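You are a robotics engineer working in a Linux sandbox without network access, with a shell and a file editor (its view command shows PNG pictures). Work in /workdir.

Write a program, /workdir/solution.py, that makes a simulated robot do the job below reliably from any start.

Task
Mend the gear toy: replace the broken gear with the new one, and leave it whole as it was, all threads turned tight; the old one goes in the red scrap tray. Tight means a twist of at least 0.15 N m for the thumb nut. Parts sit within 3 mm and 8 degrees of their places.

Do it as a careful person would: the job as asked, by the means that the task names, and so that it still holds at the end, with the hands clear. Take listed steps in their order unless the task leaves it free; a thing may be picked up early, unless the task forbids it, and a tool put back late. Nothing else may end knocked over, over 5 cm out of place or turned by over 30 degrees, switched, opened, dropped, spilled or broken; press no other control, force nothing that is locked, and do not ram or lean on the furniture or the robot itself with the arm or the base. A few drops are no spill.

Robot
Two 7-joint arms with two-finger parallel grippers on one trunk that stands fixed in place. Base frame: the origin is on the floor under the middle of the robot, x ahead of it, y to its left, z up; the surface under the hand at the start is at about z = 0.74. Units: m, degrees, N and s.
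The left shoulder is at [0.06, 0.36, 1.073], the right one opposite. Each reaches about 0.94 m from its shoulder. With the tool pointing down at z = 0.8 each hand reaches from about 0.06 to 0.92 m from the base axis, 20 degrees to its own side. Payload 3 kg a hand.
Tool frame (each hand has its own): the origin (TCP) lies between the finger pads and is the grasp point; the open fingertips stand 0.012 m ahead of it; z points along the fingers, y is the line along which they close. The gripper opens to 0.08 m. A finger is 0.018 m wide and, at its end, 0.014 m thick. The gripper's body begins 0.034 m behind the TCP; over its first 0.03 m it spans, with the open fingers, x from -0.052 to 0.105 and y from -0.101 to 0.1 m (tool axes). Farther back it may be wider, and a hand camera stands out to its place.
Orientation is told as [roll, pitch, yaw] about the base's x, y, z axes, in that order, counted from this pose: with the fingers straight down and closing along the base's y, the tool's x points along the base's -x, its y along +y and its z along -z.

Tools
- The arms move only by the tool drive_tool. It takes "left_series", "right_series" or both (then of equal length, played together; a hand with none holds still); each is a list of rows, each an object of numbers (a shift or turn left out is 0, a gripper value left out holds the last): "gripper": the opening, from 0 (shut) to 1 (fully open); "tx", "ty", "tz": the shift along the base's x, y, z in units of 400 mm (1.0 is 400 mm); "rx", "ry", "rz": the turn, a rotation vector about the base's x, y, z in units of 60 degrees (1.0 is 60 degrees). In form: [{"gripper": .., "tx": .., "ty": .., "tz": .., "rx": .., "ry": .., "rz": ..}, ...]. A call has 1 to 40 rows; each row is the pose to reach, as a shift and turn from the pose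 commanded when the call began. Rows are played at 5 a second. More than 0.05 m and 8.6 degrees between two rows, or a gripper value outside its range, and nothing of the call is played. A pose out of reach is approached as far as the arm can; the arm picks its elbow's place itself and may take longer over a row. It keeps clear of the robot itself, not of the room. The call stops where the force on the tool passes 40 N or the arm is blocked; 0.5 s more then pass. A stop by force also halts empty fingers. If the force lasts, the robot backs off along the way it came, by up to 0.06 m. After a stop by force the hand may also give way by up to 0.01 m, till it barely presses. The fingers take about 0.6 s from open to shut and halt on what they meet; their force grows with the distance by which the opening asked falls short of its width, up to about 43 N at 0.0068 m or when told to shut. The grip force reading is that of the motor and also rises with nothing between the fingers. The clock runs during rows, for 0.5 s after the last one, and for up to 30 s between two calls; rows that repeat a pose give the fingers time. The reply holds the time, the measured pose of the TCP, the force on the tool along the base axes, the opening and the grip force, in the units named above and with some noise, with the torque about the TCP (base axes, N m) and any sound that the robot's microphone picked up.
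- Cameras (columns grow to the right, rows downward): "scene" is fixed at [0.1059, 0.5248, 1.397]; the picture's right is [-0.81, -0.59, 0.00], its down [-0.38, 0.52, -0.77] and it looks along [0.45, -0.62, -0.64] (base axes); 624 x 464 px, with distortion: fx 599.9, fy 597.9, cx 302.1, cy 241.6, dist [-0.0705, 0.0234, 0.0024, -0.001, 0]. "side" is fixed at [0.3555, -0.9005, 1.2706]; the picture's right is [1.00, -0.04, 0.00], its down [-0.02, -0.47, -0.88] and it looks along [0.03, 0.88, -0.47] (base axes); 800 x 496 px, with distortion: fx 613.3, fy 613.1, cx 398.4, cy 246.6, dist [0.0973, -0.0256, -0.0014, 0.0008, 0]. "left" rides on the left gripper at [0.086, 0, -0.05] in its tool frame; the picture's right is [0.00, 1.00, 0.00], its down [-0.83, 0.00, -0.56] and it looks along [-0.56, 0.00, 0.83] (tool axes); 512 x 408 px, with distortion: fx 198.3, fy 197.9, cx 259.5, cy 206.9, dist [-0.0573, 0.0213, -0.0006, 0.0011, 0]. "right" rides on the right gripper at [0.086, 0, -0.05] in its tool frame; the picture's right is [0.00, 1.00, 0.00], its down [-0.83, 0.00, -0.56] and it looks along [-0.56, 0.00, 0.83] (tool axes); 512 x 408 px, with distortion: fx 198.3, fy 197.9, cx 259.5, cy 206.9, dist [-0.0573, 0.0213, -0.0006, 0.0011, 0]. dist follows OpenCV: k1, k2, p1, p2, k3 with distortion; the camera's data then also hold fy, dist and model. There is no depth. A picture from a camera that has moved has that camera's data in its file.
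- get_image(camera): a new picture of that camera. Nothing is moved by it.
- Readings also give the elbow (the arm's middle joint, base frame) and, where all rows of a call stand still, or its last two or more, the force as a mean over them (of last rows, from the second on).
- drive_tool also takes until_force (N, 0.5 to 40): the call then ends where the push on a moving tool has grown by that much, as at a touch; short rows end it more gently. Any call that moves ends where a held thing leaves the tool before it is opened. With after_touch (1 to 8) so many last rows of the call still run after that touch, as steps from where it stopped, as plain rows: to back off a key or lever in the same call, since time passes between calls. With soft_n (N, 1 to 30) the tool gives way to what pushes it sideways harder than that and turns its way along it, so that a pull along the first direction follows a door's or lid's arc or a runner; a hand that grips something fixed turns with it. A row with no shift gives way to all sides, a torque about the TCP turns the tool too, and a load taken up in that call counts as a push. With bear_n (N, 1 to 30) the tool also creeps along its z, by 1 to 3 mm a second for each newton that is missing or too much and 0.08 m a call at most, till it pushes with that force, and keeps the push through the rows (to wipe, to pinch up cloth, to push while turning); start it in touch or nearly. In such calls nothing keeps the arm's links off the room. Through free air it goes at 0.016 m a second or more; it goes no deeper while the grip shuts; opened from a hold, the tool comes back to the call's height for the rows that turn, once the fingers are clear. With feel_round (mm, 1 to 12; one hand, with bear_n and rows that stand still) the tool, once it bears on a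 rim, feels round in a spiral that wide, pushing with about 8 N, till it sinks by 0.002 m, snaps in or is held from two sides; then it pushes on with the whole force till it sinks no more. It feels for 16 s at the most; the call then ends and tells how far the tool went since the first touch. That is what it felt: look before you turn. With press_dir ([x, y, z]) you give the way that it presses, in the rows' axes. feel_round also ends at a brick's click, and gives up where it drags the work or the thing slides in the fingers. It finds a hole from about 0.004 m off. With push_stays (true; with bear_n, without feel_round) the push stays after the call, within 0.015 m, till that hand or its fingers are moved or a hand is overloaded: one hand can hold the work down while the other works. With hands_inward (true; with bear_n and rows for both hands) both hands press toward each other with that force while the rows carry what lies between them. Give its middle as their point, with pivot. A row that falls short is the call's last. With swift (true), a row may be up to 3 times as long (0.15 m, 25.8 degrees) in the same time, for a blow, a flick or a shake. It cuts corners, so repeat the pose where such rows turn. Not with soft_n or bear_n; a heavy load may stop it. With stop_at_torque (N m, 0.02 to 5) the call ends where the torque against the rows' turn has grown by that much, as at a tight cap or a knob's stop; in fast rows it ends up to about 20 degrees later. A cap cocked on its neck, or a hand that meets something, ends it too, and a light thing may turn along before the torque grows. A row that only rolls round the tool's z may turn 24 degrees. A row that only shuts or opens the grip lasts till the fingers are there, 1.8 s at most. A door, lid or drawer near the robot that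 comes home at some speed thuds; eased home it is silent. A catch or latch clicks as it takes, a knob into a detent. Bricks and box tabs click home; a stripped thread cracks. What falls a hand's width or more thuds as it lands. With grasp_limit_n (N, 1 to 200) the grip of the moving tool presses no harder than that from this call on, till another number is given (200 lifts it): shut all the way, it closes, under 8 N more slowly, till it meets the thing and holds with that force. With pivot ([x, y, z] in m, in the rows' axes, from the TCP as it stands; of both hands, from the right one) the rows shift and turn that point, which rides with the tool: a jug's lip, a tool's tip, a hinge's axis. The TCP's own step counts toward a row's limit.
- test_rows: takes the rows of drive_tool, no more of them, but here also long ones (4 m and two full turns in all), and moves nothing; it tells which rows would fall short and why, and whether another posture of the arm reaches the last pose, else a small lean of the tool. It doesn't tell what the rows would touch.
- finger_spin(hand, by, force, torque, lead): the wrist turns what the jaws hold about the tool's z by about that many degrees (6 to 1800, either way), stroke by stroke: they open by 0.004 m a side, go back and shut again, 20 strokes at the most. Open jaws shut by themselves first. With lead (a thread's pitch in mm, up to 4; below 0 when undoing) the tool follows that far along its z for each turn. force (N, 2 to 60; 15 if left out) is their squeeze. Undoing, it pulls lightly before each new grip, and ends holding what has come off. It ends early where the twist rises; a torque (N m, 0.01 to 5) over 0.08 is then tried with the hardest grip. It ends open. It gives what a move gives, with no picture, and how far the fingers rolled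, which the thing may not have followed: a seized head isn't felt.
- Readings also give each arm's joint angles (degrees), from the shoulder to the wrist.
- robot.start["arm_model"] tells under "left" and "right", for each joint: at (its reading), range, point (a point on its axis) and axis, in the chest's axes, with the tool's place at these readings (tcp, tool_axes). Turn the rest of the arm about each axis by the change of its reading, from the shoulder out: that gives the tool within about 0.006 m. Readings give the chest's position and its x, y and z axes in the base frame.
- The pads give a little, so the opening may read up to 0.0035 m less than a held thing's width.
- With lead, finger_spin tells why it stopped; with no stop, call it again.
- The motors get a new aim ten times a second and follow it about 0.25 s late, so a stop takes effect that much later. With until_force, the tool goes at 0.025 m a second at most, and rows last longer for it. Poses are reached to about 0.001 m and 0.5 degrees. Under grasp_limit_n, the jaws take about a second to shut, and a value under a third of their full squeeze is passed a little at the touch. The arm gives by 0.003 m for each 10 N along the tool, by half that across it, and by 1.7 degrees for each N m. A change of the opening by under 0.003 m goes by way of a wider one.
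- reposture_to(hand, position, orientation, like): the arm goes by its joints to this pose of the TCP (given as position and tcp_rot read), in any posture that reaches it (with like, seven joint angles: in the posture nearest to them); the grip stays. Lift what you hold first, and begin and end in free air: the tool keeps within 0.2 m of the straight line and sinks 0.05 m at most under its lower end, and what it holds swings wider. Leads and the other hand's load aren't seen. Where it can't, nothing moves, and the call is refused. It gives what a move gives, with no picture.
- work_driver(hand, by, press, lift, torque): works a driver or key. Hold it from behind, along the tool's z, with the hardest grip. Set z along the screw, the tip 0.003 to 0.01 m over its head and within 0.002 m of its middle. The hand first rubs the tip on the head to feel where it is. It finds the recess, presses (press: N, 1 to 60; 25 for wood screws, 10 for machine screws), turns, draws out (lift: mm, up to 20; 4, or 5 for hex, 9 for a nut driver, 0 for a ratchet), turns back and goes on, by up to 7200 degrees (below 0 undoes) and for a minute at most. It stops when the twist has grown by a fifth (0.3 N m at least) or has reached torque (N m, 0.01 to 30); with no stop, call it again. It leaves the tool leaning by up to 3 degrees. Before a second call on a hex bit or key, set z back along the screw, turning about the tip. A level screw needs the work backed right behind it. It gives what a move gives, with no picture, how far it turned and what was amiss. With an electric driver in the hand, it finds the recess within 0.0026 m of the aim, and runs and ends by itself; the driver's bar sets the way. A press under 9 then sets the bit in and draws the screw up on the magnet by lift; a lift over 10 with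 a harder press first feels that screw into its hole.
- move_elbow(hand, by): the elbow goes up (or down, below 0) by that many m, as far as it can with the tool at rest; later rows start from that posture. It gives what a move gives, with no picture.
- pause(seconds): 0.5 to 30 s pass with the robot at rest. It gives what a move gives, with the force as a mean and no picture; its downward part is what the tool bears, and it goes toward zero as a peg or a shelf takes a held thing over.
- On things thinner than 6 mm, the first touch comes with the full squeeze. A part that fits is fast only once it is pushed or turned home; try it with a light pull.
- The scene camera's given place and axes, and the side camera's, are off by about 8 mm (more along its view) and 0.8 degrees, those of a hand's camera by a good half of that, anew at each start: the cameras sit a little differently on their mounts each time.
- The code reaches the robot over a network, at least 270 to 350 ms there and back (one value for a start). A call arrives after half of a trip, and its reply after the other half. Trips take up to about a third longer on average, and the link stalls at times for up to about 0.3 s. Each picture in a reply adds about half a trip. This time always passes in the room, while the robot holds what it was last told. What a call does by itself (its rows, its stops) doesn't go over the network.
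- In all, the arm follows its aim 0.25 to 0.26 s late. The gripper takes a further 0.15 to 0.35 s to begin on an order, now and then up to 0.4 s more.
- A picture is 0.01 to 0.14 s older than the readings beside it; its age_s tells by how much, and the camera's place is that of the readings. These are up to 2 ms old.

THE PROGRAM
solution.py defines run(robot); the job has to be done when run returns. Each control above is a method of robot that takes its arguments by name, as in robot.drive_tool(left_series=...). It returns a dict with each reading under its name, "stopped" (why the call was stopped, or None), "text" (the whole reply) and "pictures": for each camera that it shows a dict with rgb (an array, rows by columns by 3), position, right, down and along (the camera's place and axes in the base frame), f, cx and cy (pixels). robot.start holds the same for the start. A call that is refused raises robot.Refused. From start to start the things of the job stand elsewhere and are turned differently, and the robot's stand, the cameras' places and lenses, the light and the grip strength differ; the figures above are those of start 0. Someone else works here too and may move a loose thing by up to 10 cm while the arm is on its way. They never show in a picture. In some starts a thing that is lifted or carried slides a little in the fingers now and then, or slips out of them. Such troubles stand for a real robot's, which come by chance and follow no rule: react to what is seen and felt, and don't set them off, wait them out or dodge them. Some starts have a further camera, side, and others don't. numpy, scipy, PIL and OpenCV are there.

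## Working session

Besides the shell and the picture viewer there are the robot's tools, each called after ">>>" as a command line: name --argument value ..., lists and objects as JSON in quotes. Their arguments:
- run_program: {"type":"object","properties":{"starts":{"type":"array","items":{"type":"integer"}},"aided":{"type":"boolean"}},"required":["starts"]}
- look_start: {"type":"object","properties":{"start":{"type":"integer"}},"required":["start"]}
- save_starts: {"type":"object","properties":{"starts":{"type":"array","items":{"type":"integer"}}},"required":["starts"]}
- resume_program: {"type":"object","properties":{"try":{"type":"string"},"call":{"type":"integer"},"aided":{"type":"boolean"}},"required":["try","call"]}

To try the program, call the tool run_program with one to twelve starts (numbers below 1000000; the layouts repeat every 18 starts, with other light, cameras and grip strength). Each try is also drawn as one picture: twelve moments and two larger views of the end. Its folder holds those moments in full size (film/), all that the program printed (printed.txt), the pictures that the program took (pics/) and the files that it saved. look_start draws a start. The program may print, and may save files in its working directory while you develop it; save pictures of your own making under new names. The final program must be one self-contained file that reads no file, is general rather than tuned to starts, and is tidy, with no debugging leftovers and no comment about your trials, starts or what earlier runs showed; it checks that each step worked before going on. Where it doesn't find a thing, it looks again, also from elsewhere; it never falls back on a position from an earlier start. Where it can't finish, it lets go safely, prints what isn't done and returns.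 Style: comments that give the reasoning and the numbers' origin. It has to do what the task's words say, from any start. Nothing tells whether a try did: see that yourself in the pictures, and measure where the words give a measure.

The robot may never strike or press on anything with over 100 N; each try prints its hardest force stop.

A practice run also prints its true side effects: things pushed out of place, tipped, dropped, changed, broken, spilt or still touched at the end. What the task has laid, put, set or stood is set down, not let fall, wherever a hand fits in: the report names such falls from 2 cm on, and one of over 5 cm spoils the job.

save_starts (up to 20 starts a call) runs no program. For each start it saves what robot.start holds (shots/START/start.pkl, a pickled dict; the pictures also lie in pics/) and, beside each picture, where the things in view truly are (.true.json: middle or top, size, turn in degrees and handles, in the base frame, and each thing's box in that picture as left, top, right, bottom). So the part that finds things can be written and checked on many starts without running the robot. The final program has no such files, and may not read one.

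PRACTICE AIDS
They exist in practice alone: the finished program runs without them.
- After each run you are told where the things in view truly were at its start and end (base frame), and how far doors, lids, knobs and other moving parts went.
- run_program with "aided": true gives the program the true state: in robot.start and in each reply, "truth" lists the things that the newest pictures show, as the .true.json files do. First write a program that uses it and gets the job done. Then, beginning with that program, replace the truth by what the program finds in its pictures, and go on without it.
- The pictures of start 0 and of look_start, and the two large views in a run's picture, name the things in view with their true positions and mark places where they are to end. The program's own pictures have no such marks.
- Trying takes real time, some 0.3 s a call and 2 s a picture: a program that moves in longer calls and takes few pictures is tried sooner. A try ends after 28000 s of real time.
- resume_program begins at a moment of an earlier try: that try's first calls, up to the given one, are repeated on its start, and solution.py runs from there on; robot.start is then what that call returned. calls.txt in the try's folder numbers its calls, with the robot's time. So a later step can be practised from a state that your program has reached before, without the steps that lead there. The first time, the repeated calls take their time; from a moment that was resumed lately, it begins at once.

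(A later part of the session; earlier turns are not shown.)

```bash
cd /workdir; ls dev | head -80; wc -l dev/src/*; ls
```

```text
a.png
arms.py
around.sh
b.png
baseres.npy
build.py
c.png
col.py
cover329.pkl
cover332.pkl
covereval.py
covertrue.pkl
coverviews.pkl
cv_load.py
e1.py
e2.py
e3.py
e4.py
e5.py
ed.py
final_051.py
final_057.py
fromfinal.py
harness.py
holdcheck.py
holds.py
l.sh
lay.py
layouts.pkl
lib0.py
liesets.py
m_left.png
m_right.png
m_scene.png
m_side.png
mont.py
mount15.pkl
mounts36.pkl
mounts36b.pkl
nutlog.py
s.sh
show.py
src
src_037
src_039
src_040
src_044
src_046
src_050
src_055
summ.py
sumup.py
t1.py
t10.py
t11.py
t12.py
t13.py
t2.py
t3.py
t4.py
t5.py
t6.py
t7.py
t8.py
t9.py
tile.py
vt.py
vv.py
x_309.py
x_cal.py
x_creep.py
x_drop.py
x_lean.py
x_seat.py
x_torque.py
z.png
   110 dev/src/p1_geometry.py
   103 dev/src/p2_shapes.py
   434 dev/src/p3_vision.py
   238 dev/src/p4_hand.py
   190 dev/src/p5_room.py
   599 dev/src/p6_bench.py
   440 dev/src/p7_job.py
  2114 total
dev
pics
runs
shots
solution.py
start0
```

```bash
cd /workdir; cat dev/src/p6_bench.py
```

```text
# ---------------------------------------------------------------------------
# The work bench: keeping track of the things, and handling any one of them.
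# ---------------------------------------------------------------------------

# With this share of its outline on clear edges a thing counts as seen, and as surely seen.
SEEN, SURE = 0.25, 0.5
HOVER = 0.045  # from this far behind its grip, a thing shows whole in front of the fingers
CARRY_FORCE = 25  # N; some fifty times the weight of any part
# The crank's handle may tip it over, by 43 degrees. It can be fitted from there by fingers that
# lean 18 degrees less; this is their pose in the frame of the standing crank.
TIPPED_GRIP = shift(0.016, 0, 0.025) @ turn(y=43 - 18) @ FINGERS_DOWN


def cheapest(choices):
    """Of tuples that begin with a cost, the one with the least."""
    return min(choices, key=lambda choice: choice[0], default=(np.inf,))


def likeliest(choices):
    """Of tuples that begin with a score, the one with the highest."""
    return max(choices, key=lambda choice: choice[0])


class Bench:
    def __init__(self, robot):
        readings = dict(robot.start)
        self.hands = [Hand(robot, side, readings) for side in ("left", "right")]
        self.table = None
        self.toy = Thing("toy", BASE, 360)
        self.tray = Thing("scrap tray", TRAY, 180)
        # The seats' headings are first guesses; they are measured on the toy.
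        self.flower = Part("flower wheel", FLOWER, 72, level((0.042, 0, 0.048), 15), 11, 39.5)
        self.crank = Part("crank", CRANK, 360, level((-0.042, 0, 0.048), 15), 11, 19.5, False)
        self.crank.lean_limit = 18 + 5
        self.nuts = [Part("thumb nut", NUT, 0, shift(x, 0, 0.045), 11, 15.5)
                     for x in (-0.084, 0.084)]
        self.cover = Cover()
        self.old_gear, self.new_gear = (
            Part(name, big_gear(colour), 22.5, shift(z=0.019), 14, 20.5)
            for name, colour in (("broken gear", "cream"), ("new gear", "orange")))
        self.small_gears = [Part(name, small_gear(colour), 30, level((x, 0, 0.019), 15))
                            for name, colour, x in (("crank gear", "red", -0.042),
                                                    ("flower gear", "blue", 0.042))]
        self.parts = [*self.small_gears, self.old_gear, self.cover, *self.nuts,
                      self.crank, self.flower]
        for part in self.parts:
            part.carrier, part.local = self.toy, part.seat
        self.parts.append(self.new_gear)
        self.lost = []  # things that have to be looked for before the work goes on

    def things(self, but=None):
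        """All whose place is known, but for one thing and what rides on it."""
        return [thing for thing in [self.toy, self.tray, *self.parts]
                if thing.local is not None and but not in (thing, thing.carrier or thing)
                and (thing.carrier is not self.toy or self.toy.local is not None)]

    def held_by(self, hand):
        return next((part for part in self.parts if part.carrier is hand), None)

    def other(self, hand):
        return self.hands[hand is self.hands[0]]

    def nearest_hand(self, point):
        """The hand that has a point most nearly in the middle of its reach; a free one first."""
        return min(self.hands,
                   key=lambda hand: abs(hand.polar(point)[0] - 0.5) + bool(self.held_by(hand)))

    # Looking

    def looks(self, thing):
        """A thing's shape, with the parts on it that help to place it and those that hide it."""
        marks = [*self.nuts, self.crank, self.flower]
        if self.cover.carrier is not self.toy:
            marks += self.small_gears
        shape = thing.shape_at(np.eye(4) if thing.local is None else thing.pose)
        for part in self.parts:
            if part.carrier is thing:
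                shape += moved(part.shape, part.local, part in marks)
        for part in self.parts:
            if isinstance(part.carrier, Hand) and part is not thing and thing.local is not None:
                shape += moved(part.shape, inverse(thing.pose) @ part.pose, False)
        return shape

    def in_the_way(self, thing=None):
        """The solids of the other things; for a part, which may lie on them, only those like it."""
        mistaken = [None] + [colour for colour, _ in thing.shape] if thing in self.parts else None
        return [solid for other in self.things(but=thing)
                for colour, solids in moved(other.shape, other.pose)
                if not mistaken or colour in mistaken for solid in solids]

    def sightings(self, views, thing, area, height=MAT):
        """Where in an area a level thing may stand, as (share of outline, pose, colour match)."""
        shape = self.looks(thing)
        found = []
        for match, guess in likely_poses(views, shape, height, thing.period or 10, area,
                                         self.in_the_way(thing)):
            if thing.local is not None:
                # Of the headings that look alike, the one nearest to the last is taken.
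                change = heading(guess) - heading(thing.pose)
                period = 180 if thing is self.toy else thing.period or 1
                guess = spun(guess, wrap(change, period) - change)
            if match > 0.12:
                share, pose = likeliest(settle([view], shape, guess, thing.sliding)
                                        for view in views)
                found.append((share, pose if share >= SEEN else guess, match))
        return found

    def measure(self, view, thing):
        """Correct a thing's pose by a picture from nearby; tells whether it was seen."""
        if tilt(thing.pose) > 1:
            return self.refine(view, thing, (2, 2, 2, 0, 0, 0))
        fits = [settle([view], self.looks(thing), thing.pose, thing.sliding)]
        if fits[0][0] < SURE or apart(fits[0][1], thing.pose) > 4 * MM:
            fits += self.sightings([view], thing, cells_near(thing.pose, 0.11), thing.pose[2, 3])
        # One side of a thing may pass for another, so a place far off has to fit clearly better.
        share, pose = max(fits, key=lambda found: found[0] + 0.2 * (
            found[0] >= SEEN and apart(found[1], thing.pose) < 4 * MM))[:2]
        # A part that fits poorly and isn't where it should be has probably tipped over.
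        doubtful = thing in self.parts and apart(pose, thing.pose) > 5 * MM
        if share < (SURE if doubtful else SEEN):
            return False
        thing.put(pose, thing.carrier)
        return True

    def refine(self, view, thing, spread):
        """Correct by a picture the pose of a thing that can only have moved a little."""
        share, pose = settle([view], self.looks(thing), thing.pose, spread)
        if share >= SEEN:
            thing.put(pose, thing.carrier)
        return share >= SEEN

    def views_round(self, point):
        """Pictures of a point from three sides, as far as there is room for the hand."""
        hand, obstacles = self.nearest_hand(point), self.obstacles()
        radius, direction = hand.polar(point)
        views = []
        for wrist in np.array([115, 0, -115]) * (np.sign(hand.wrist(hand.pose)) or 1):
            poses = [tool_pose(stand, hand.yaw_at(stand, wrist)) for stand in
                     (hand.point_at(radius + off, direction, MAT + 0.115)
                      for off in (0, -0.03, 0.03, -0.06, 0.06, -0.1, 0.1))]
            cost, pose = cheapest((self.awkwardness(hand, pose, 0.08, obstacles) + 0.5 * k, pose)
                                  for k, pose in enumerate(poses))
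            if cost < 9:
                self.travel(hand, pose, 0.08)
                views.append(hand.look())
        return views

    def lie_of(self, views, part, near):
        """How a part lies near a pose, any way up, as (share of outline, pose)."""
        # A part that fits nearly as well standing as tipped is taken to stand.
        fits = [(0, near)]
        for height in (MAT, TABLE):
            for _, guess, _ in self.sightings(views, part, cells_near(near, 0.06), height):
                share, pose = settle(views, part.shape, guess, part.sliding)
                fits.append((1.15 * share, pose))
        guesses = tumbled_poses(views, part.shape, part.period, place(near), self.in_the_way(part))
        for guess in guesses + [likeliest(fits)[1]]:
            share, pose = settle(views, part.shape_at(guess), guess, part.tumbling)
            if carried(pose, part.skin)[:, 2].min() > TABLE - 3 * MM:
                fits.append((share, pose))
        return likeliest(fits)

    def lie_of_cover(self, views, cover, near):
        """The same for the cover, which is found by its rim; notes which face is up."""
        middle = plate_pose(views, place(near))
        if middle[:2, 0] @ cover.pose[:2, 0] < 0:
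            middle = middle @ turn(z=180)
        share, pose, down = likeliest(
            (*settle(views, shape, middle @ turn(x=roll) @ shift(*-solids_of(shape)[0].mean(0)),
                     cover.tumbling), down)
            for down, shape in cover.SHAPES.items() for roll in (-4, 4))
        if share < SEEN + 0.08:  # the mat's and the toy's edges may make up that much of a rim
            return 0, near
        flat = level((*place(pose)[:2], MAT), heading(pose))
        cover.set_face(down)
        cover.face_sure = alike(pose, flat, 3 * MM, 2.5)  # aslant, the faces may look much alike
        return share, flat if cover.face_sure else pose

    def examine(self, part, near):
        """Look closely for a part near a pose; tells whether it was found."""
        views = self.views_round(place(near))
        lie_of = self.lie_of_cover if part is self.cover else self.lie_of
        share, pose = lie_of(views, part, near) if len(views) > 1 else (0, near)
        if share < SEEN:
            return False
        # A part belongs to the toy if it is in its seat, and a nut as long as it is on its stud.
        x, y, z = np.abs(place(inverse(self.toy.pose @ part.seat) @ pose))
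        upright = tilt(pose) < 10 and not (part is self.cover and part.face_down)
        if upright and max(x, y, z - part.entry * (part in self.nuts)) < 3 * MM:
            part.carrier, part.local = self.toy, part.seat
        else:
            part.put(pose)
        return True

    def overview(self, hand, point):
        """A picture from high up, leaning so that the camera looks nearly straight down."""
        point = hand.within_reach((*point[:2], 1.02))
        self.travel(hand, tool_pose(point, 0, -15), None if self.held_by(hand) else 0.08)
        return hand.look()

    def overviews(self):
        """Pictures of all the table in reach; a picture spans 0.8 m across and 0.6 m ahead."""
        for x, left, right in ((0.42, 0.16, -0.32), (0.54, 0.05, -0.45), (0.4, 0.35, -0.15)):
            yield [self.overview(hand, (x, y)) for hand, y in zip(self.hands, (left, right))]

    def recognise(self, views, thing):
        """Look for a thing all over the table, the likeliest place first; tells if it was found."""
        def promise(sighting):
            share, pose, match = sighting
            return share + match - (0 if thing.local is None else 2 * apart(pose, thing.pose))

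        area = self.table.area if self.table else np.ones(CELLS.shape[:2], bool)
        tried = []
        for share, pose, match in sorted(self.sightings(views, thing, area), key=promise)[::-1]:
            if thing not in self.parts:
                if share + match > 0.5:
                    thing.put(pose)
                    return True
            elif all(apart(pose, other) > 0.04 for other in tried):
                if self.examine(thing, pose):
                    return True
                tried.append(pose)
        return False

    def find(self, thing):
        """Look where a thing was last, from above and from nearby, and then everywhere."""
        if thing.local is not None:
            last = place(thing.pose)
            if (self.recognise([self.overview(self.nearest_hand(last), last)], thing)
                    or thing in self.parts and self.examine(thing, thing.pose)):
                return
        if not any(self.recognise(views, thing) for views in self.overviews()):
            raise Trouble(f"the {thing.name} is nowhere to be seen")

    def survey(self):
        """Find the toy, set the cameras right on it, and then find the mat and the other things."""
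        views = next((views for views in self.overviews() if self.recognise(views, self.toy)), None)
        if not views:
            raise Trouble("the toy is nowhere to be seen")
        closer = [view for hand, overview in zip(self.hands[::-1], views[::-1])
                  for view in self.calibrate(hand, overview)]
        for thing in (self.tray, self.new_gear):
            self.table = Table(views + closer, self.toy.pose, self.in_the_way())
            if not self.recognise(views, thing):
                self.find(thing)
        self.table = Table(views + closer, self.toy.pose, self.in_the_way())

    def calibrate(self, hand, overview):
        """Find how the hand's camera sits, from pictures of the toy at three turns of the wrist.

        The overview's other place tells a turn of the camera from one of the toy.
        """
        views = []
        for wrist, along, height in ((0, 0, 0.19), (-115, -0.04, 0.15), (115, 0.04, 0.14)):
            point = hand.within_reach(carried(self.toy.pose, (along, 0, height)))
            self.travel(hand, tool_pose(point, hand.yaw_at(point, wrist)), 0.08)
            views.append(hand.look())
        hand.cast = np.median([view.cast for view in views], axis=0)
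        for view in views + [overview]:
            view.balance(hand.cast)
        pose, _ = fit(views, self.looks(self.toy), self.toy.pose,
                      reaches=(20, 14, 10, 7, 5, 4, 3), calibrate=True)
        for part in (self.crank, self.flower):
            turned, _ = fit(views, part.shape, pose @ part.seat, (0, 0, 0, 0, 0, 30))
            part.local = part.seat = inverse(pose) @ turned
        shape = self.looks(self.toy)
        if min(fit([view], shape, pose, (0.1, 0.1, 0, 0, 0, 0), (2,))[1] for view in views) < SEEN:
            raise Missing(self.toy)
        overview.mount = views[0].mount
        earlier, share = fit([overview], shape, pose)
        unmoved = share >= SEEN and apart(earlier, pose) < 0.008
        pose, _ = fit(views + [overview] * unmoved, shape, pose, reaches=(5, 3, 2, 2),
                      calibrate=True)
        hand.mount = views[0].mount
        self.toy.put(pose)
        return views

    def dropped(self, hand):
        """The part that has fallen out of a hand's fingers, if one has."""
        part = self.held_by(hand)
        if not part or hand.width > part.width / 2:
            return None
        part.put(level((*place(part.pose)[:2], MAT), heading(part.pose)))
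        return part

    def check_hold(self, hand, view):
        """Make sure that the hand still has its part, and see how it sits in the fingers."""
< truncated lines 288-310 >
...e np.zeros((0, 3))
        return cKDTree(np.vstack([around_mat, *points, *more]))

    def make_room(self, hand, goal):
        """Swing the other arm outwards if the way of the hand or its wrist leads near it."""
        other = self.other(hand)
        way = np.vstack([np.linspace(place(backed(hand.pose, back)), place(backed(goal, back)), 8)
                         for back in (0, Hand.HUB)])[:, :2]
        if np.linalg.norm(way - place(other.pose)[:2], axis=1).min() > 0.36:
            return
        # Each hand sweeps 0.15 m round its TCP; the rest is for the forearms.
        for direction in other.sign * np.arange(-30, 56, 5):
            point = other.point_at(0.42, direction, max(other.pose[2, 3], 0.93))
            if np.linalg.norm(way - point[:2], axis=1).min() > 0.42 and (
                    other.sign * (point[1] - goal[1, 3]) > 0.25):
                break
        wrist = np.clip(other.wrist(other.pose), -Hand.WRIST_ROOM, Hand.WRIST_ROOM)
        other.follow(other.route(tool_pose(point, other.yaw_at(point, wrist)), point[2], 1))

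    def travel(self, hand, goal, opening=None, beside=False):
        """Take the lowest way to a pose that leaves 15 mm of room all round; with a part, slowly.

        With beside, the other hand stays, and this one turns before it sets out.
        """
        if not beside:
            self.make_room(hand, goal)
        points = hand_skin(round(max(hand.width, opening or 0) / MM))
        part = self.held_by(hand)
        if part:
            points = np.vstack([points, carried(part.local, part.skin)])
        obstacles = self.obstacles()
        lowest = max(hand.pose[2, 3], goal[2, 3])
        ways = []
        for height, turn_at in itertools.product(np.arange(lowest, max(lowest, 0.93) + MM, 0.012),
                                                 (0,) if beside else (0.5, 0, 1)):
            poses = sum(hand.route(goal, height, turn_at, fineness=3)[1:-1], [])
            swept = np.vstack([carried(pose, points) for pose in poses] or [[0, 0, 1]])
            room = min(clearance(obstacles, swept, 0.015), swept[:, 2].min() - MAT)
            beyond = any(np.isinf(hand.strain(pose)) for pose in poses[::3])
            ways.append((room - 0.01 * beyond, height, turn_at))
            if ways[-1][0] == 0.015:
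                break
        _, height, turn_at = likeliest(ways)
        hand.follow(hand.route(goal, height, turn_at, 0.025 if part else Hand.STEP), opening)

    def come_to(self, hand, thing, pose, opening=None):
        """Bring a hand to a pose in a thing's frame, and see that the thing has stayed."""
        for _ in range(3):
            goal = thing.pose @ pose
            if np.isinf(hand.strain(goal)):
                raise Trouble(f"the {thing.name} is out of the {hand.side} hand's reach")
            self.travel(hand, goal, opening)
            view = hand.look()
            if self.held_by(hand):
                self.check_hold(hand, view)
            if not self.measure(view, thing):
                break
            if apart(goal, thing.pose @ pose) < 0.012:
                return view
            if thing in self.parts:
                raise Trouble(f"the {thing.name} has been moved")  # it may need another grip
        raise Missing(thing)

    # Choosing grips and places

    def awkwardness(self, hand, pose, opening, obstacles):
        """How hard a pose is to come to and how tight; infinite if it can't be taken."""
        strain = max(hand.strain(pose), hand.strain(backed(pose, HOVER)))
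        if np.isinf(strain):
            return strain
        points = carried(pose, hand_skin(round(opening / MM)))
        room, below = clearance(obstacles, points, 0.02), self.table.below(points)
        if below > 3 * MM:
            return np.inf
        clash = max(0.004 - room, 2 * (below - MM), 0)
        return strain + ((0.02 - room) / 0.006) ** 2 + (clash / MM) ** 2

    def effort(self, hand, start, goal):
        """A small cost for the way between two poses, to choose among equals."""
        return apart(start, goal) + abs(hand.wrist(start) - hand.wrist(goal)) / 600

    def best_grip(self, part, targets=()):
        """The hand, and its pose in the part's frame, that best suit the part and a target."""
        obstacles = self.obstacles(but=part)
        choices = []
        for (grip, width), hand in itertools.product(part.grips(), self.hands):
            start = part.pose @ grip
            cost = (self.awkwardness(hand, start, width + SLACK, obstacles)
                    + self.effort(hand, hand.pose, start))
            if cost > cheapest(choices)[0]:
                continue
            cost += (abs(tool_lean(grip)) / 20 + ((grip[2, 3] - part.grip) / 0.004) ** 2
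                     + 40 * apart(grip, np.eye(4)) + 12 * abs(grip[2, 1]))
            # A grip that doesn't suit the target means setting the part down once more.
            again = 15 * bool(targets) + tilt(part.stance(grip)) / 2
            if targets and part.held_upright(grip):
                again = min(again, self.best_target(hand, part, grip, targets, obstacles)[0])
            choices.append((cost + again, hand, grip, width))
        if np.isinf(cheapest(choices)[0]):
            raise Trouble(f"no hand can take the {part.name}")
        _, hand, grip, part.width = cheapest(choices)
        return hand, grip

    def best_target(self, hand, part, grip, targets, obstacles):
        """Of poses that are all right for a part, the easiest with this grip, with its cost.

        The camera sees most of the toy when it looks along it.
        """
        return cheapest((self.awkwardness(hand, target @ grip, part.opening, obstacles)
                         + (inverse(self.toy.pose) @ target @ grip)[0, 1] ** 2
                         + self.effort(hand, part.pose @ grip, target @ grip), target)
                        for target in targets)

    def parking(self, hand, part, grip, keep_clear=()):
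        """The nearest pose on the mat with room to set a part down and take it up again."""
        obstacles = self.obstacles(but=part, more=keep_clear)
        room = self.table.room(obstacles.data[obstacles.data[:, 2] < MAT + 0.07])
        spots = CELLS[::5, ::5][room[::5, ::5] > 0.015]
        outline = part.skin[np.unique(np.round(part.skin[:, :2] / 0.006), axis=0,
                                      return_index=True)[1]]
        stance = part.stance(grip)
        regrip = part.grip_pose(min(part.grip_turns,
                                    key=lambda yaw: abs(wrap(yaw - tool_yaw(grip)))))
        options = []
        for angle in range(-180, 180, 15):
            yaw = tool_yaw(part.pose @ grip) - tool_yaw(grip) + angle
            gaps = room[cells_of(spots[:, None] + carried(turn(z=yaw), outline)[:, :2])].min(1)
            costs = (10 * np.linalg.norm(spots - place(part.pose)[:2], axis=1) + abs(angle) / 200
                     + (np.maximum(0.035 - gaps, 0) / 0.008) ** 2
                     + (np.maximum(self.table.front + 0.1 - spots[:, 0], 0) / 0.05) ** 2)
            if part in (self.crank, self.cover):
                # Turned as it sits on the toy, it can be put back with the grip that took it off.
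                costs += abs(wrap(yaw - heading(self.toy.pose @ part.seat))) / 25
            options += [(cost, yaw, *spot) for cost, spot in zip(costs[gaps > 0.008],
                                                                 spots[gaps > 0.008])]
        best = np.inf, None
        for cost, yaw, x, y in sorted(options):
            if cost > best[0]:
                break
            pose = level((x, y, MAT), yaw)
            cost += self.effort(hand, part.pose @ grip, pose @ stance @ grip)
            if part is self.crank:
                cost += min(self.awkwardness(either, pose @ TIPPED_GRIP, part.opening, obstacles)
                            for either in self.hands)
            for tool in (pose @ stance @ grip, pose @ regrip):
                if cost + hand.strain(tool) >= best[0]:
                    break
                cost += self.awkwardness(hand, tool, part.opening, obstacles)
            else:
                best = cheapest([best, (cost, pose @ stance)])
        return best

    # Handling

    def take(self, hand, part, force=CARRY_FORCE, grip=FINGERS_DOWN):
        """Shut the fingers on a part, which they centre and square; gives its pose in the tool."""
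        hand.shut(force)
        if abs(hand.width - part.width) > 0.0045:
            hand.open(part.opening)
            hand.back_off(HOVER)
            raise Missing(part)
        local = inverse(hand.pose) @ part.pose
        if part is self.cover:
            askew = np.degrees(np.arcsin(local[1, 2]))
            local = shift(z=PAD) @ turn(x=-askew) @ shift(z=-PAD) @ local
            return shift(y=-local[1, 3]) @ local
        return shift(y=-(local @ grip)[1, 3]) @ local

    def reach_for(self, hand, part, grip, force=CARRY_FORCE):
        """Go to a part, look at it, or at the toy that it sits in, and grip it."""
        seen = self.toy if part.carrier is self.toy else part
        self.come_to(hand, seen, inverse(seen.pose) @ part.pose @ backed(grip, HOVER), part.opening)
        hand.approach(part.pose @ grip)
        return self.take(hand, part, force, grip)

    def lift(self, hand, part, grip):
        """Take a loose part and lift it straight off; if it drags the toy along, put it back."""
        local = self.reach_for(hand, part, grip)
        start, before = hand.pose, (part.carrier, part.local)
        part.carrier, part.local = hand, local
        # A part that only rubs on its shafts comes on, as the hand gives way at each stop.
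        for _ in range(4):
            if not hand.glide(raised(start, part.entry + 0.006), 0.005, until_force=3):
                return
        hand.glide(start, 0.005, until_force=8)
        part.carrier, part.local = before
        raise Trouble(f"the {part.name} didn't come up")

    def pick_up(self, part, targets=()):
        """Get a loose part into a hand, if possible one that can take it to one of the targets."""
        if not isinstance(part.carrier, Hand):
            hand, grip = self.best_grip(part, targets)
            self.lift(hand, part, grip)
        return part.carrier

    def pick_up_for(self, part, targets):
        """Get a part upright into a hand; gives the hand and the target that it can reach best."""
        for _ in range(3):
            hand = self.pick_up(part, targets)
            grip = inverse(part.local)
            cost, target = self.best_target(hand, part, grip, targets, self.obstacles())
            if np.isfinite(cost) and part.held_upright(grip):
                return hand, target
            self.park(part)
        raise Trouble(f"no grip takes the {part.name} where it has to go")

    def set_down(self, hand, part, pose, carrier=None):
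        """Lower a part from over a pose until it stands, let go, and see that it stays upright."""
        goal = pose @ inverse(part.local)
        hand.glide(raised(goal, 0.005), 0.005, until_force=3)
        touched = hand.push_down(0.02, 2)
        if not touched or hand.pose[2, 3] > goal[2, 3] + 0.008:
            hand.rise(0.03)
            self.table.rule_out(pose)
            raise Bump(f"the {part.name} found no footing")
        floor = carried(pose, part.skin)[:, 2].min() if tilt(pose) > 1 else pose[2, 3]
        yaw = tool_yaw(hand.pose) - tool_yaw(inverse(part.local))
        part.put(level((*place(part.pose)[:2], floor), yaw), carrier)
        hand.open(part.opening)
        hand.back_off(HOVER)
        if not self.measure(hand.look(), part):
            raise Missing(part)

    def cover_move(self):
        """How best to take the cover off, as (cost, its place on the mat, hand, grip).

        It is too long to turn far, so the grip has to suit the place.
        """
        cover, choices = self.cover, []
        for hand, grip in itertools.product(self.hands, map(cover.grip_pose, cover.grip_turns)):
            start = cover.pose @ grip
            if np.isfinite(hand.strain(start)):
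                cost, pose = self.parking(hand, cover, grip)
                cost += hand.strain(start) + self.effort(hand, hand.pose, start)
                choices.append((cost, pose, hand, grip))
        return cheapest(choices)

    def cover_lane(self):
        """While the cover is still to come off, the stretch of mat that it will be carried over."""
        cost, *move = self.cover_move() if self.cover.carrier is self.toy else (np.inf,)
        if np.isinf(cost):
            return []
        start = level((*place(self.cover.pose)[:2], MAT), heading(self.cover.pose))
        return list(np.linspace(*(carried(pose, self.cover.skin) for pose in (start, move[0])), 8))

    def park(self, part, keep_clear=()):
        """Stand a loose part on the mat, unless it already lies out of the way."""
        if part.carrier is None:
            obstacles = self.obstacles(but=part, more=keep_clear)
            if clearance(obstacles, carried(part.pose, part.skin), 0.02) > 0.008:
                return
        hand = self.pick_up(part)
        cost, pose = self.parking(hand, part, inverse(part.local), keep_clear)
        if np.isinf(cost):
            raise self.no_room(part)
        lane = self.cover_lane()
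        if lane:
            aside = self.parking(hand, part, inverse(part.local), [*keep_clear, *lane])
            _, pose = cheapest([aside, (cost + 5, pose)])
        self.travel(hand, raised(pose @ inverse(part.local), 0.02))
        self.check_hold(hand, hand.look())
        self.set_down(hand, part, pose)

    def no_room(self, part):
        """Map the mat anew, as a shadow or a glare may have passed for a thing on it."""
        self.table = Table(sum(self.overviews(), []), self.toy.pose, self.in_the_way())
        return Trouble(f"there was no room for the {part.name}")

    def clear_hands(self):
        """Let go of whatever is fixed to the toy, lift both hands off, and note what has fallen."""
        for hand in self.hands:
            if self.held_by(hand):
                hand.drive([row()] * 4)  # empty fingers take this long to shut
                self.lost += filter(None, [self.dropped(hand)])
            elif hand.squeezing:
                hand.open(hand.width + 0.008)
            if hand.pose[2, 3] < MAT + 0.12:
                hand.rise(MAT + 0.13 - hand.pose[2, 3])

    def withdraw(self):
        """Lift both hands well above everything on the mat."""
        for hand in self.hands:
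            hand.rise(max(0.98 - hand.pose[2, 3], 0), Hand.STEP)

    def unwind(self):
        """Give the arms their first posture back if one of them has got into a bad one."""
        if any(hand.wound_up for hand in self.hands):
            self.withdraw()
            for hand in sorted(self.hands, key=lambda hand: hand.wound_up):
                hand.go_home()
```

```bash
cd /workdir; cat dev/src/p7_job.py
```

```text
# ---------------------------------------------------------------------------
# The job. Each step goes on from wherever its part is, so it can be tried again.
# ---------------------------------------------------------------------------

TRIES = 8
PITCH = 1 * MM  # of the M6 studs
THREAD = 6 * MM  # a nut has six turns to run from the thread's start to the cover
NEARLY_DOWN = 1.5 * MM  # by count of turns or by eye, a nut's height is known to about 1 mm
STROKE = 2 * Hand.WRIST_ROOM
NUT_OPENING = 0.033  # wider fingers would catch on the cover's ribs as the wrist turns back


class Job(Bench):
    def steps(self):
        """What there is to do, in the order of the leaflet: first backwards, then forwards."""
        steps = [("find the things", self.survey)]
        steps += [(f"pull off the {part.name}", self.pull_off, part)
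                  for part in (self.flower, self.crank)]
        steps += [("unscrew a thumb nut", self.unscrew, nut) for nut in self.nuts[::-1]]
        steps += [("lift off the cover", self.uncover),
                  ("put the broken gear in the tray", self.scrap),
                  ("fit the new gear", self.fit_gear),
                  ("put the cover back", self.fit_cover)]
        steps += [("screw a thumb nut tight", self.screw_on, nut) for nut in self.nuts]
        steps += [(f"push the {part.name} home", self.push_on, part)
                  for part in (self.crank, self.flower)]
        return steps + [("look the toy over", self.look_over)]

    def attempt(self, step, *arguments):
        """Do a step; after a trouble, lift the hands, look for what is missing and try again."""
        for tries in range(1, TRIES + 1):
            try:
                if tries > 1:
                    self.clear_hands()
                self.unwind()
                while self.lost:
                    self.find(self.lost[0])
                    del self.lost[0]
                return step(*arguments)
            except Trouble as trouble:
                if tries == TRIES:
                    raise
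                print(f"Trying again: {trouble}.")
                if isinstance(trouble, Missing) and trouble.thing not in self.lost:
                    self.lost.append(trouble.thing)
                # What a hand runs into is most likely the toy, which may have shifted.
                if isinstance(trouble, Bump) and self.toy not in self.lost:
                    self.lost.insert(0, self.toy)

    def let_go(self):
        """Set down what the hands hold and move them clear."""
        self.lost.clear()
        try:
            self.clear_hands()
            for part in filter(None, map(self.held_by, self.hands)):
                self.attempt(self.park, part)
        finally:
            self.withdraw()

    # Taking the toy apart

    def pulling(self, part):
        """For pulling off the crank or flower: the puller, and in the toy's frame both tools.

        Their catches hold more than the toy weighs, so the other hand presses on the other
        shaft, 84 mm away. The hands only fit side by side when they lean apart.
        """
        end = np.sign(part.seat[0, 3])
        puller = self.hands[int(end * self.toy.pose[1, 0] < 0)]
        # The leaning fingertips bear on the crank's hub, or on the cover astride the bare shaft.
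        # On the hub there is room to lean away from the robot too, which parts the forearms.
        height, asides = (0.0925, (28, 24, 20)) if part is self.flower else (0.060, (0,))
        obstacles, choices = self.obstacles(but=self.toy), []
        for lean, aside in itertools.product((32, 30, 28, 26), asides):
            press = (shift(-end * 0.042, 0, height) @ turn(x=-aside * np.sign(self.toy.pose[0, 1]))
                     @ tool_pose((0, 0, 0), 90 - 90 * end, lean))
            cost = self.awkwardness(self.other(puller), self.toy.pose @ press, 0, obstacles)
            choices.append((cost - 3 * lean - 0.4 * aside, lean, press))
        _, lean, press = cheapest(choices)
        yaw = 0 if part is self.crank else 180 - heading(part.seat)
        grip = part.seat @ part.grip_pose(yaw, 50 - lean)
        if part is self.flower:
            grip = raised(grip, 2.5 * MM)  # the leaning pads' corners have to clear the petals
        return puller, grip, press

    def pull_off(self, part):
        if part.carrier is self.toy:
            puller, _, press = self.pulling(part)
            holder = self.other(puller)
            opening = 0 if part is self.flower else 0.015
            self.come_to(holder, self.toy, tool_pose((press[0, 3], 0, 0.14), tool_yaw(press)), 0.08)
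            press = self.toy.pose @ press
            self.travel(holder, raised(press, 0.04), opening)
            holder.approach(raised(press, 0.005))
            if not holder.push_down(0.011, 3):
                raise Missing(self.toy)
            holder.bear([row()] * 5, 20, push_stays=True)

            self.travel(puller, raised(self.toy.pose @ self.pulling(part)[1], HOVER), part.opening,
                        beside=True)
            self.refine(puller.look(), self.toy, (2, 2, 0, 0, 0, 1))
            puller.approach(self.toy.pose @ self.pulling(part)[1])
            part.carrier, part.local = puller, self.take(puller, part, 200)
            # The holder's load may stop the pull just as the catch lets go; a light one follows.
            if puller.rise(0.035, 0.005) and puller.rise(0.03, 0.005, until_force=3):
                part.carrier, part.local = self.toy, part.seat
                raise Trouble(f"the {part.name} doesn't come off")
            # The hands part before the holder rises, or they would come too near each other.
            outwards = self.toy.pose[:3, 0] * np.sign(part.seat[0, 3])
            puller.glide(shift(*0.03 * outwards) @ puller.pose)
            holder.glide(raised(backed(holder.pose, 0.04), 0.03))
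        # The flower mustn't stand where the hands go next.
        tools = self.pulling(self.crank)[1:] if part is self.flower else ()
        self.park(part, [carried(self.toy.pose @ tool, hand_skin(36)) for tool in tools])

    def over_stud(self, nut):
        """Where the TCP turns a nut. It grips a loose one fully, and a seated one by its top."""
        return carried(self.toy.pose @ nut.seat, (0, 0, nut.grip + THREAD))

    def across(self, hand, nut, off):
        """The tool's pose at a nut, closing this many degrees off the toy's width."""
        poses = [tool_pose(self.over_stud(nut), heading(self.toy.pose) + off + flip)
                 for flip in (0, 180)]
        return min(poses, key=lambda pose: abs(hand.wrist(pose)))

    def reach_nut(self, nut):
        """Put a hand round a nut on its stud and see how far up it stands; gives the hand."""
        def cost(hand):
            pose = self.across(hand, nut, -25)
            return hand.strain(pose) + hand.strain(raised(pose, HOVER)) + apart(hand.pose, pose)

        hand = min(self.hands, key=cost)
        hover = raised(self.across(hand, nut, -25), HOVER)
        view = self.come_to(hand, self.toy, inverse(self.toy.pose) @ hover, NUT_OPENING)
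        seat = self.toy.pose @ nut.seat
        share, pose = likeliest(
            settle([view], nut.shape, raised(seat, height), (0.7, 0.7, 3, 0, 0, 0))
            for height in (0, THREAD / 2, THREAD))
        if share < SEEN:
            raise Missing(nut)
        height = min(pose[2, 3] - seat[2, 3], THREAD)
        nut.local = raised(nut.seat, height * (height > NEARLY_DOWN))
        hand.approach(self.across(hand, nut, -25))
        return hand

    def wrench(self, hand, nut, angle, enough=np.inf):
        """Turn a seated nut with the hardest grip; tells whether its twist rose to enough.

        The fingers go 5 mm deeper for it, where they keep clear of the cover's ribs only across
        the toy. They also bear down, with about 15 N, or the toy would turn on the mat.
        """
        way = np.sign(angle)
        start = self.across(hand, nut, -way * 25)
        if hand.squeezing:
            hand.open(NUT_OPENING)
        hand.follow(hand.route(start, hand.pose[2, 3], 0), NUT_OPENING)
        hand.approach(raised(start, -0.005))
        self.take(hand, nut, 200)
        hand.drive([row((0, 0, -1.25 * MM * k)) for k in (1, 2, 3, 4)])
        # The torque jitters while the wrist turns, so it is read at rest, as a mean of three.
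        twists = [0, 0, 0]
        while len(twists) - 3 < abs(angle) / 4 and np.mean(twists[-3:]) < enough:
            hand.drive([row(swing=(0, 0, way * 4))])
            twists.append(-way * hand.read("ft_torque")[2])
        hand.drive([row(opening=NUT_OPENING)])
        hand.glide(tool_pose(place(start), tool_yaw(hand.pose)))
        return np.mean(twists[-3:]) >= enough

    def wind_back(self, hand, nut, way):
        """Open and turn the wrist to where a stroke begins; way is 1 to undo and -1 to do up."""
        point = self.over_stud(nut)
        start = tool_pose(point, hand.yaw_at(point, -way * hand.sign * Hand.WRIST_ROOM))
        angle = hand.sign * (hand.wrist(start) - hand.wrist(hand.pose))
        count = int(abs(angle) / Hand.ROLL) + 1
        step = (0, 0, point[2] - hand.pose[2, 3])
        if hand.drive([row(opening=NUT_OPENING), row(step)]
                      + [row(step, (0, 0, angle * (k + 1) / count)) for k in range(count)]):
            raise Trouble("a finger caught on the toy")
        if apart(hand.pose, start) > 1.2 * MM:
            hand.approach(start)

    def stroke(self, hand, nut, way):
        """Turn a nut lightly as far as the wrist goes; tells whether it got stiff on the way.

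        Running free it takes about 0.01 N m. The stop at 0.07 keeps the toy from being dragged.
        """
        def height_after(angle):
            return np.clip(self.gap(nut) + way * PITCH * angle / 360, 0, THREAD)

        self.wind_back(hand, nut, way)
        before = hand.wrist(hand.pose)
        rows = [row((0, 0, height_after(angle) - self.gap(nut)), (0, 0, way * angle))
                for angle in [*np.linspace(0, STROKE, 13)[1:], STROKE]]
        stopped = hand.drive([row(opening=0)] + rows, grasp_limit_n=12, stop_at_torque=0.07)
        if abs(hand.width - nut.width) > 0.003:
            raise Trouble("the thumb nut isn't between the fingers")
        nut.local = raised(nut.seat, height_after(abs(hand.wrist(hand.pose) - before)))
        return bool(stopped)

    def lift_nut(self, hand, nut):
        """Lift a nut 9 mm, clear of its stud; tells whether it is off, and else lowers it again.

        One that is still on takes the toy's end along, which weighs 3 N.
        """
        rest, local = hand.pose, inverse(hand.pose) @ nut.pose
        hand.drive([row((0, 0, 1.5 * MM * min(k, 6))) for k in range(1, 10)])
        if hand.read("mean force")[2] < -1.3:
            hand.glide(rest, 0.003)
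            return False
        nut.carrier, nut.local = hand, shift(y=-local[1, 3]) @ local
        hand.rise(HOVER)
        self.measure(hand.look(), self.toy)
        return True

    def run_off(self, nut):
        """Loosen a nut, turn it off its thread and lift it."""
        hand = self.reach_nut(nut)
        stiff = True
        for _ in range(14):
            if stiff and self.gap(nut) < NEARLY_DOWN:
                self.wrench(hand, nut, 48)
            stiff = self.stroke(hand, nut, 1)
            # It may also get stiff at the very end of its thread; a lift frees it there.
            high = NEARLY_DOWN if stiff else THREAD - 0.1 * MM
            if self.gap(nut) > high and self.lift_nut(hand, nut):
                return
        raise Trouble("the thumb nut doesn't come off")

    def unscrew(self, nut):
        if nut.carrier is self.toy:
            self.run_off(nut)
        self.park(nut)

    def uncover(self):
        cover = self.cover
        if cover.carrier is self.toy:
            cost, *move = self.cover_move()
            if np.isinf(cost):
                raise self.no_room(cover)
            self.lift(move[1], cover, move[2])
        self.park(cover)

    def scrap(self):
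        gear = self.old_gear
        off_middle = np.abs(place(inverse(self.tray.pose) @ gear.pose))
        if not isinstance(gear.carrier, Hand) and (off_middle < [0.04, 0.03, 0.02]).all():
            gear.put(gear.pose, self.tray)
            return
        hand, target = self.pick_up_for(gear, [self.tray.pose @ level((0, 0, 0.004), angle)
                                               for angle in range(0, 360, 30)])
        inside = inverse(self.tray.pose) @ target
        self.come_to(hand, self.tray, raised(inside @ inverse(gear.local), HOVER))
        self.set_down(hand, gear, self.tray.pose @ inside, self.tray)

    # Putting it together

    def bring(self, part, angles=(0,), aside=0):
        """Hold a part over its seat, turned by the easiest of the angles; gives the hand.

        The hand looks at the toy from there, or from this far aside if the part is in the way.
        """
        hand, target = self.pick_up_for(part, [spun(self.toy.pose @ part.seat, angle)
                                               for angle in angles])
        part.seat, grip = inverse(self.toy.pose) @ target, inverse(part.local)
        hovers = [shift(y=side * aside) @ raised(part.seat @ grip, part.entry + 0.025)
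                  for side in (-1, 1)]
        obstacles = self.obstacles()
        hover = min(hovers, key=lambda pose: self.effort(hand, hand.pose, self.toy.pose @ pose)
                    + self.awkwardness(hand, self.toy.pose @ pose, part.opening, obstacles))
        return hand, self.come_to(hand, self.toy, hover)

    def gap(self, part):
        """How far a held part is above its seat."""
        return part.pose[2, 3] - (self.toy.pose @ part.seat)[2, 3]

    def lower_on(self, hand, part, force, rest=0):
        """Lower a part on its shafts until it is rest above its seat; feel round if it jams."""
        goal = self.toy.pose @ part.seat @ inverse(part.local)
        hand.glide(raised(goal, part.entry + 0.02))
        hand.approach(raised(goal, part.entry + 0.004))
        hand.push_down(self.gap(part) - rest + 0.004, force)
        # A hole drops on from about 1 mm off; a part that misses stands at least 4 mm too high.
        for radius in (1.5 * MM, 2.7 * MM):
            if self.gap(part) < rest + 2.5 * MM:
                return
            if part is self.new_gear and self.gap(part) < 0.008:
                # It is on its pin, but tooth stands on tooth.
                hand.bear([row(swing=(0, 0, angle))
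                           for angle in (2, 4, 6, 8, 4, 0, -2, -4, -6, -8, -4, 0)], 5)
            else:
                hand.circle(radius)
            hand.push_down(max(self.gap(part) - rest, 0) + 0.004, force)
        # A part that won't lift off again is on, and has only slid in the fingers.
        if self.gap(part) >= rest + 2.5 * MM and not hand.rise(
                part.entry + 0.01 - self.gap(part), 0.003, until_force=3):
            self.park(part)
            raise Trouble(f"the {part.name} didn't go on")

    def leave(self, hand, part):
        """Let go of a seated part, and see where the toy is after that."""
        part.carrier, part.local = self.toy, part.seat
        hand.open(part.opening)
        hand.rise(HOVER)
        view = hand.look()
        self.measure(view, self.toy)
        return view

    def fit_gear(self):
        gear = self.new_gear
        if gear.carrier is self.toy:
            return  # a closer look has shown that it is in its place after all
        hand, view = self.bring(gear, np.arange(16) * 22.5)
        # Teeth mesh when 16 times its turn and 12 times a neighbour's add up to half a tooth.
        for small in self.small_gears:
            self.refine(view, small, (0.5, 0.5, 0, 0, 0, 10))
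        phase = np.angle(sum(np.exp(1j * np.radians(180 - 12 * heading(small.local)))
                             for small in self.small_gears), deg=True) / 16
        gear.seat = spun(gear.seat, wrap(phase - heading(gear.seat), 22.5))
        self.lower_on(hand, gear, 6)
        if not self.refine(self.leave(hand, gear), gear, (0.5, 0.5, 0, 0, 0, 10)):
            raise Missing(gear)
        # Its neighbours may have turned. The crank and the flower each point along a tooth.
        for part in (self.crank, self.flower):
            meshed = (180 - 16 * heading(gear.local)) / 12
            part.seat = spun(part.seat, wrap(meshed - heading(part.seat), 30))

    def turn_over(self, cover):
        """Pass the cover to the other hand, which takes it from its other face.

        The hands point at each other, high enough for the cover to hang upright between them.
        """
        def station(hand, lean=90):
            return tool_pose((0.45, 0.2 * hand.sign, 0.98), -90 * hand.sign, lean)

        giver = self.pick_up(cover)
        taker = self.other(giver)
        self.travel(giver, station(giver))
        self.travel(taker, station(taker), cover.opening, beside=True)
        giver.glide(backed(giver.pose, -0.2), 0.025)
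        self.check_hold(giver, giver.look())
        # The two pairs of fingers pass each other 40 mm apart.
        along = inverse(cover.local)[0, 3]
        beside = cover.pose @ cover.OVER @ shift(along - np.copysign(0.04, along))
        goal = min((beside @ cover.grip_pose(yaw) for yaw in cover.grip_turns),
                   key=lambda pose: np.linalg.norm(turn_between(taker.pose, pose)))
        taker.glide(backed(goal, HOVER))
        taker.approach(goal)
        taker.shut(CARRY_FORCE)
        if abs(taker.width - cover.width) < 0.0045:
            giver.open(cover.opening)
            cover.put(cover.pose @ cover.OVER, taker)
            cover.set_face(down=False)
        else:
            taker.open(cover.opening)
        for hand in sorted(self.hands, key=lambda hand: hand is cover.carrier):
            hand.glide(station(hand), 0.025)
            self.travel(hand, station(hand, 0), beside=True)
        if cover.face_down:
            raise Trouble("the other hand missed the cover")

    def fit_cover(self):
        cover = self.cover
        if cover.carrier is self.toy:
            return  # it has fallen into its place
        if not cover.face_sure:
            self.park(cover)
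            if not self.examine(cover, cover.pose):
                raise Missing(cover)
        if cover.face_down:
            self.turn_over(cover)
        hand, _ = self.bring(cover, aside=0.08)
        self.lower_on(hand, cover, 5)
        self.leave(hand, cover)

    def screw_on(self, nut):
        if nut.carrier is self.toy:
            hand = self.reach_nut(nut)  # an earlier attempt has left it somewhere on its thread
        else:
            hand, _ = self.bring(nut, range(0, 360, 30))
            self.lower_on(hand, nut, 3, THREAD)
            nut.carrier, nut.local = self.toy, raised(nut.seat, THREAD)
        for _ in range(13):
            if self.stroke(hand, nut, -1) and self.gap(nut) < NEARLY_DOWN:
                # 0.15 N m is asked for; the fingers slip over the lobes from about 0.3.
                if any(self.wrench(hand, nut, -72, twist) for twist in (0.26, 0.23, 0.2)):
                    nut.local = nut.seat
                    hand.rise(HOVER)
                    return
        self.clear_hands()
        self.run_off(nut)  # it hasn't caught the thread well, and has to be set on anew
        raise Trouble("the thumb nut didn't get tight")

    def push_on(self, part):
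        """Set the crank or flower lightly on its shaft, push it over its catch and tug at it."""
        again = part.carrier is self.toy
        for hand in self.hands:
            hand.snapped = False
        if again:
            hand, grip = self.best_grip(part)
            self.reach_for(hand, part, grip, 200)
        else:
            hand, _ = self.bring(part)
            hand.shut(200)
            self.lower_on(hand, part, 4, 0.004)
        part.carrier, part.local = self.toy, part.seat
        # The catch takes at about 10 N and has 1.3 mm of play; 2 N is half the toy's weight.
        hand.push_down(0.025, 18)
        if not hand.snapped:
            hand.push_down(0.025, 25)
        holds = hand.rise(0.005, 0.001, until_force=2)
        hand.push_down(0.01, 8)
        self.leave(hand, part)
        # Held askew, a part may jam short of its catch; a fresh grip on the shaft is straight.
        if not (holds and (hand.snapped or again)):
            raise Trouble(f"the {part.name} isn't fast")

    def look_over(self):
        """See from above that the toy stands whole, and move the hands clear."""
        hand = self.nearest_hand(place(self.toy.pose))
        point = hand.within_reach(carried(self.toy.pose, (0, 0, 0.15)))
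        above = tool_pose(point, hand.yaw_at(point, -Hand.WRIST_MIDDLE))
        self.come_to(hand, self.toy, inverse(self.toy.pose) @ above, 0.08)
        self.withdraw()


def run(robot):
    job = Job(robot)
    steps = job.steps()
    for index, (_, *step) in enumerate(steps):
        try:
            job.attempt(*step)
        except Exception as trouble:  # whatever it is, the hands mustn't stay on the toy
            undone = "; ".join(name for name, *_ in steps[index:])
            print(f"Giving up: {trouble}. Not done: {undone}.")
            try:
                job.let_go()
            except Exception as further:
                print(f"The hands may not be clear: {further}.")
            return
    print("The toy is mended, and the broken gear is in the scrap tray.")
```

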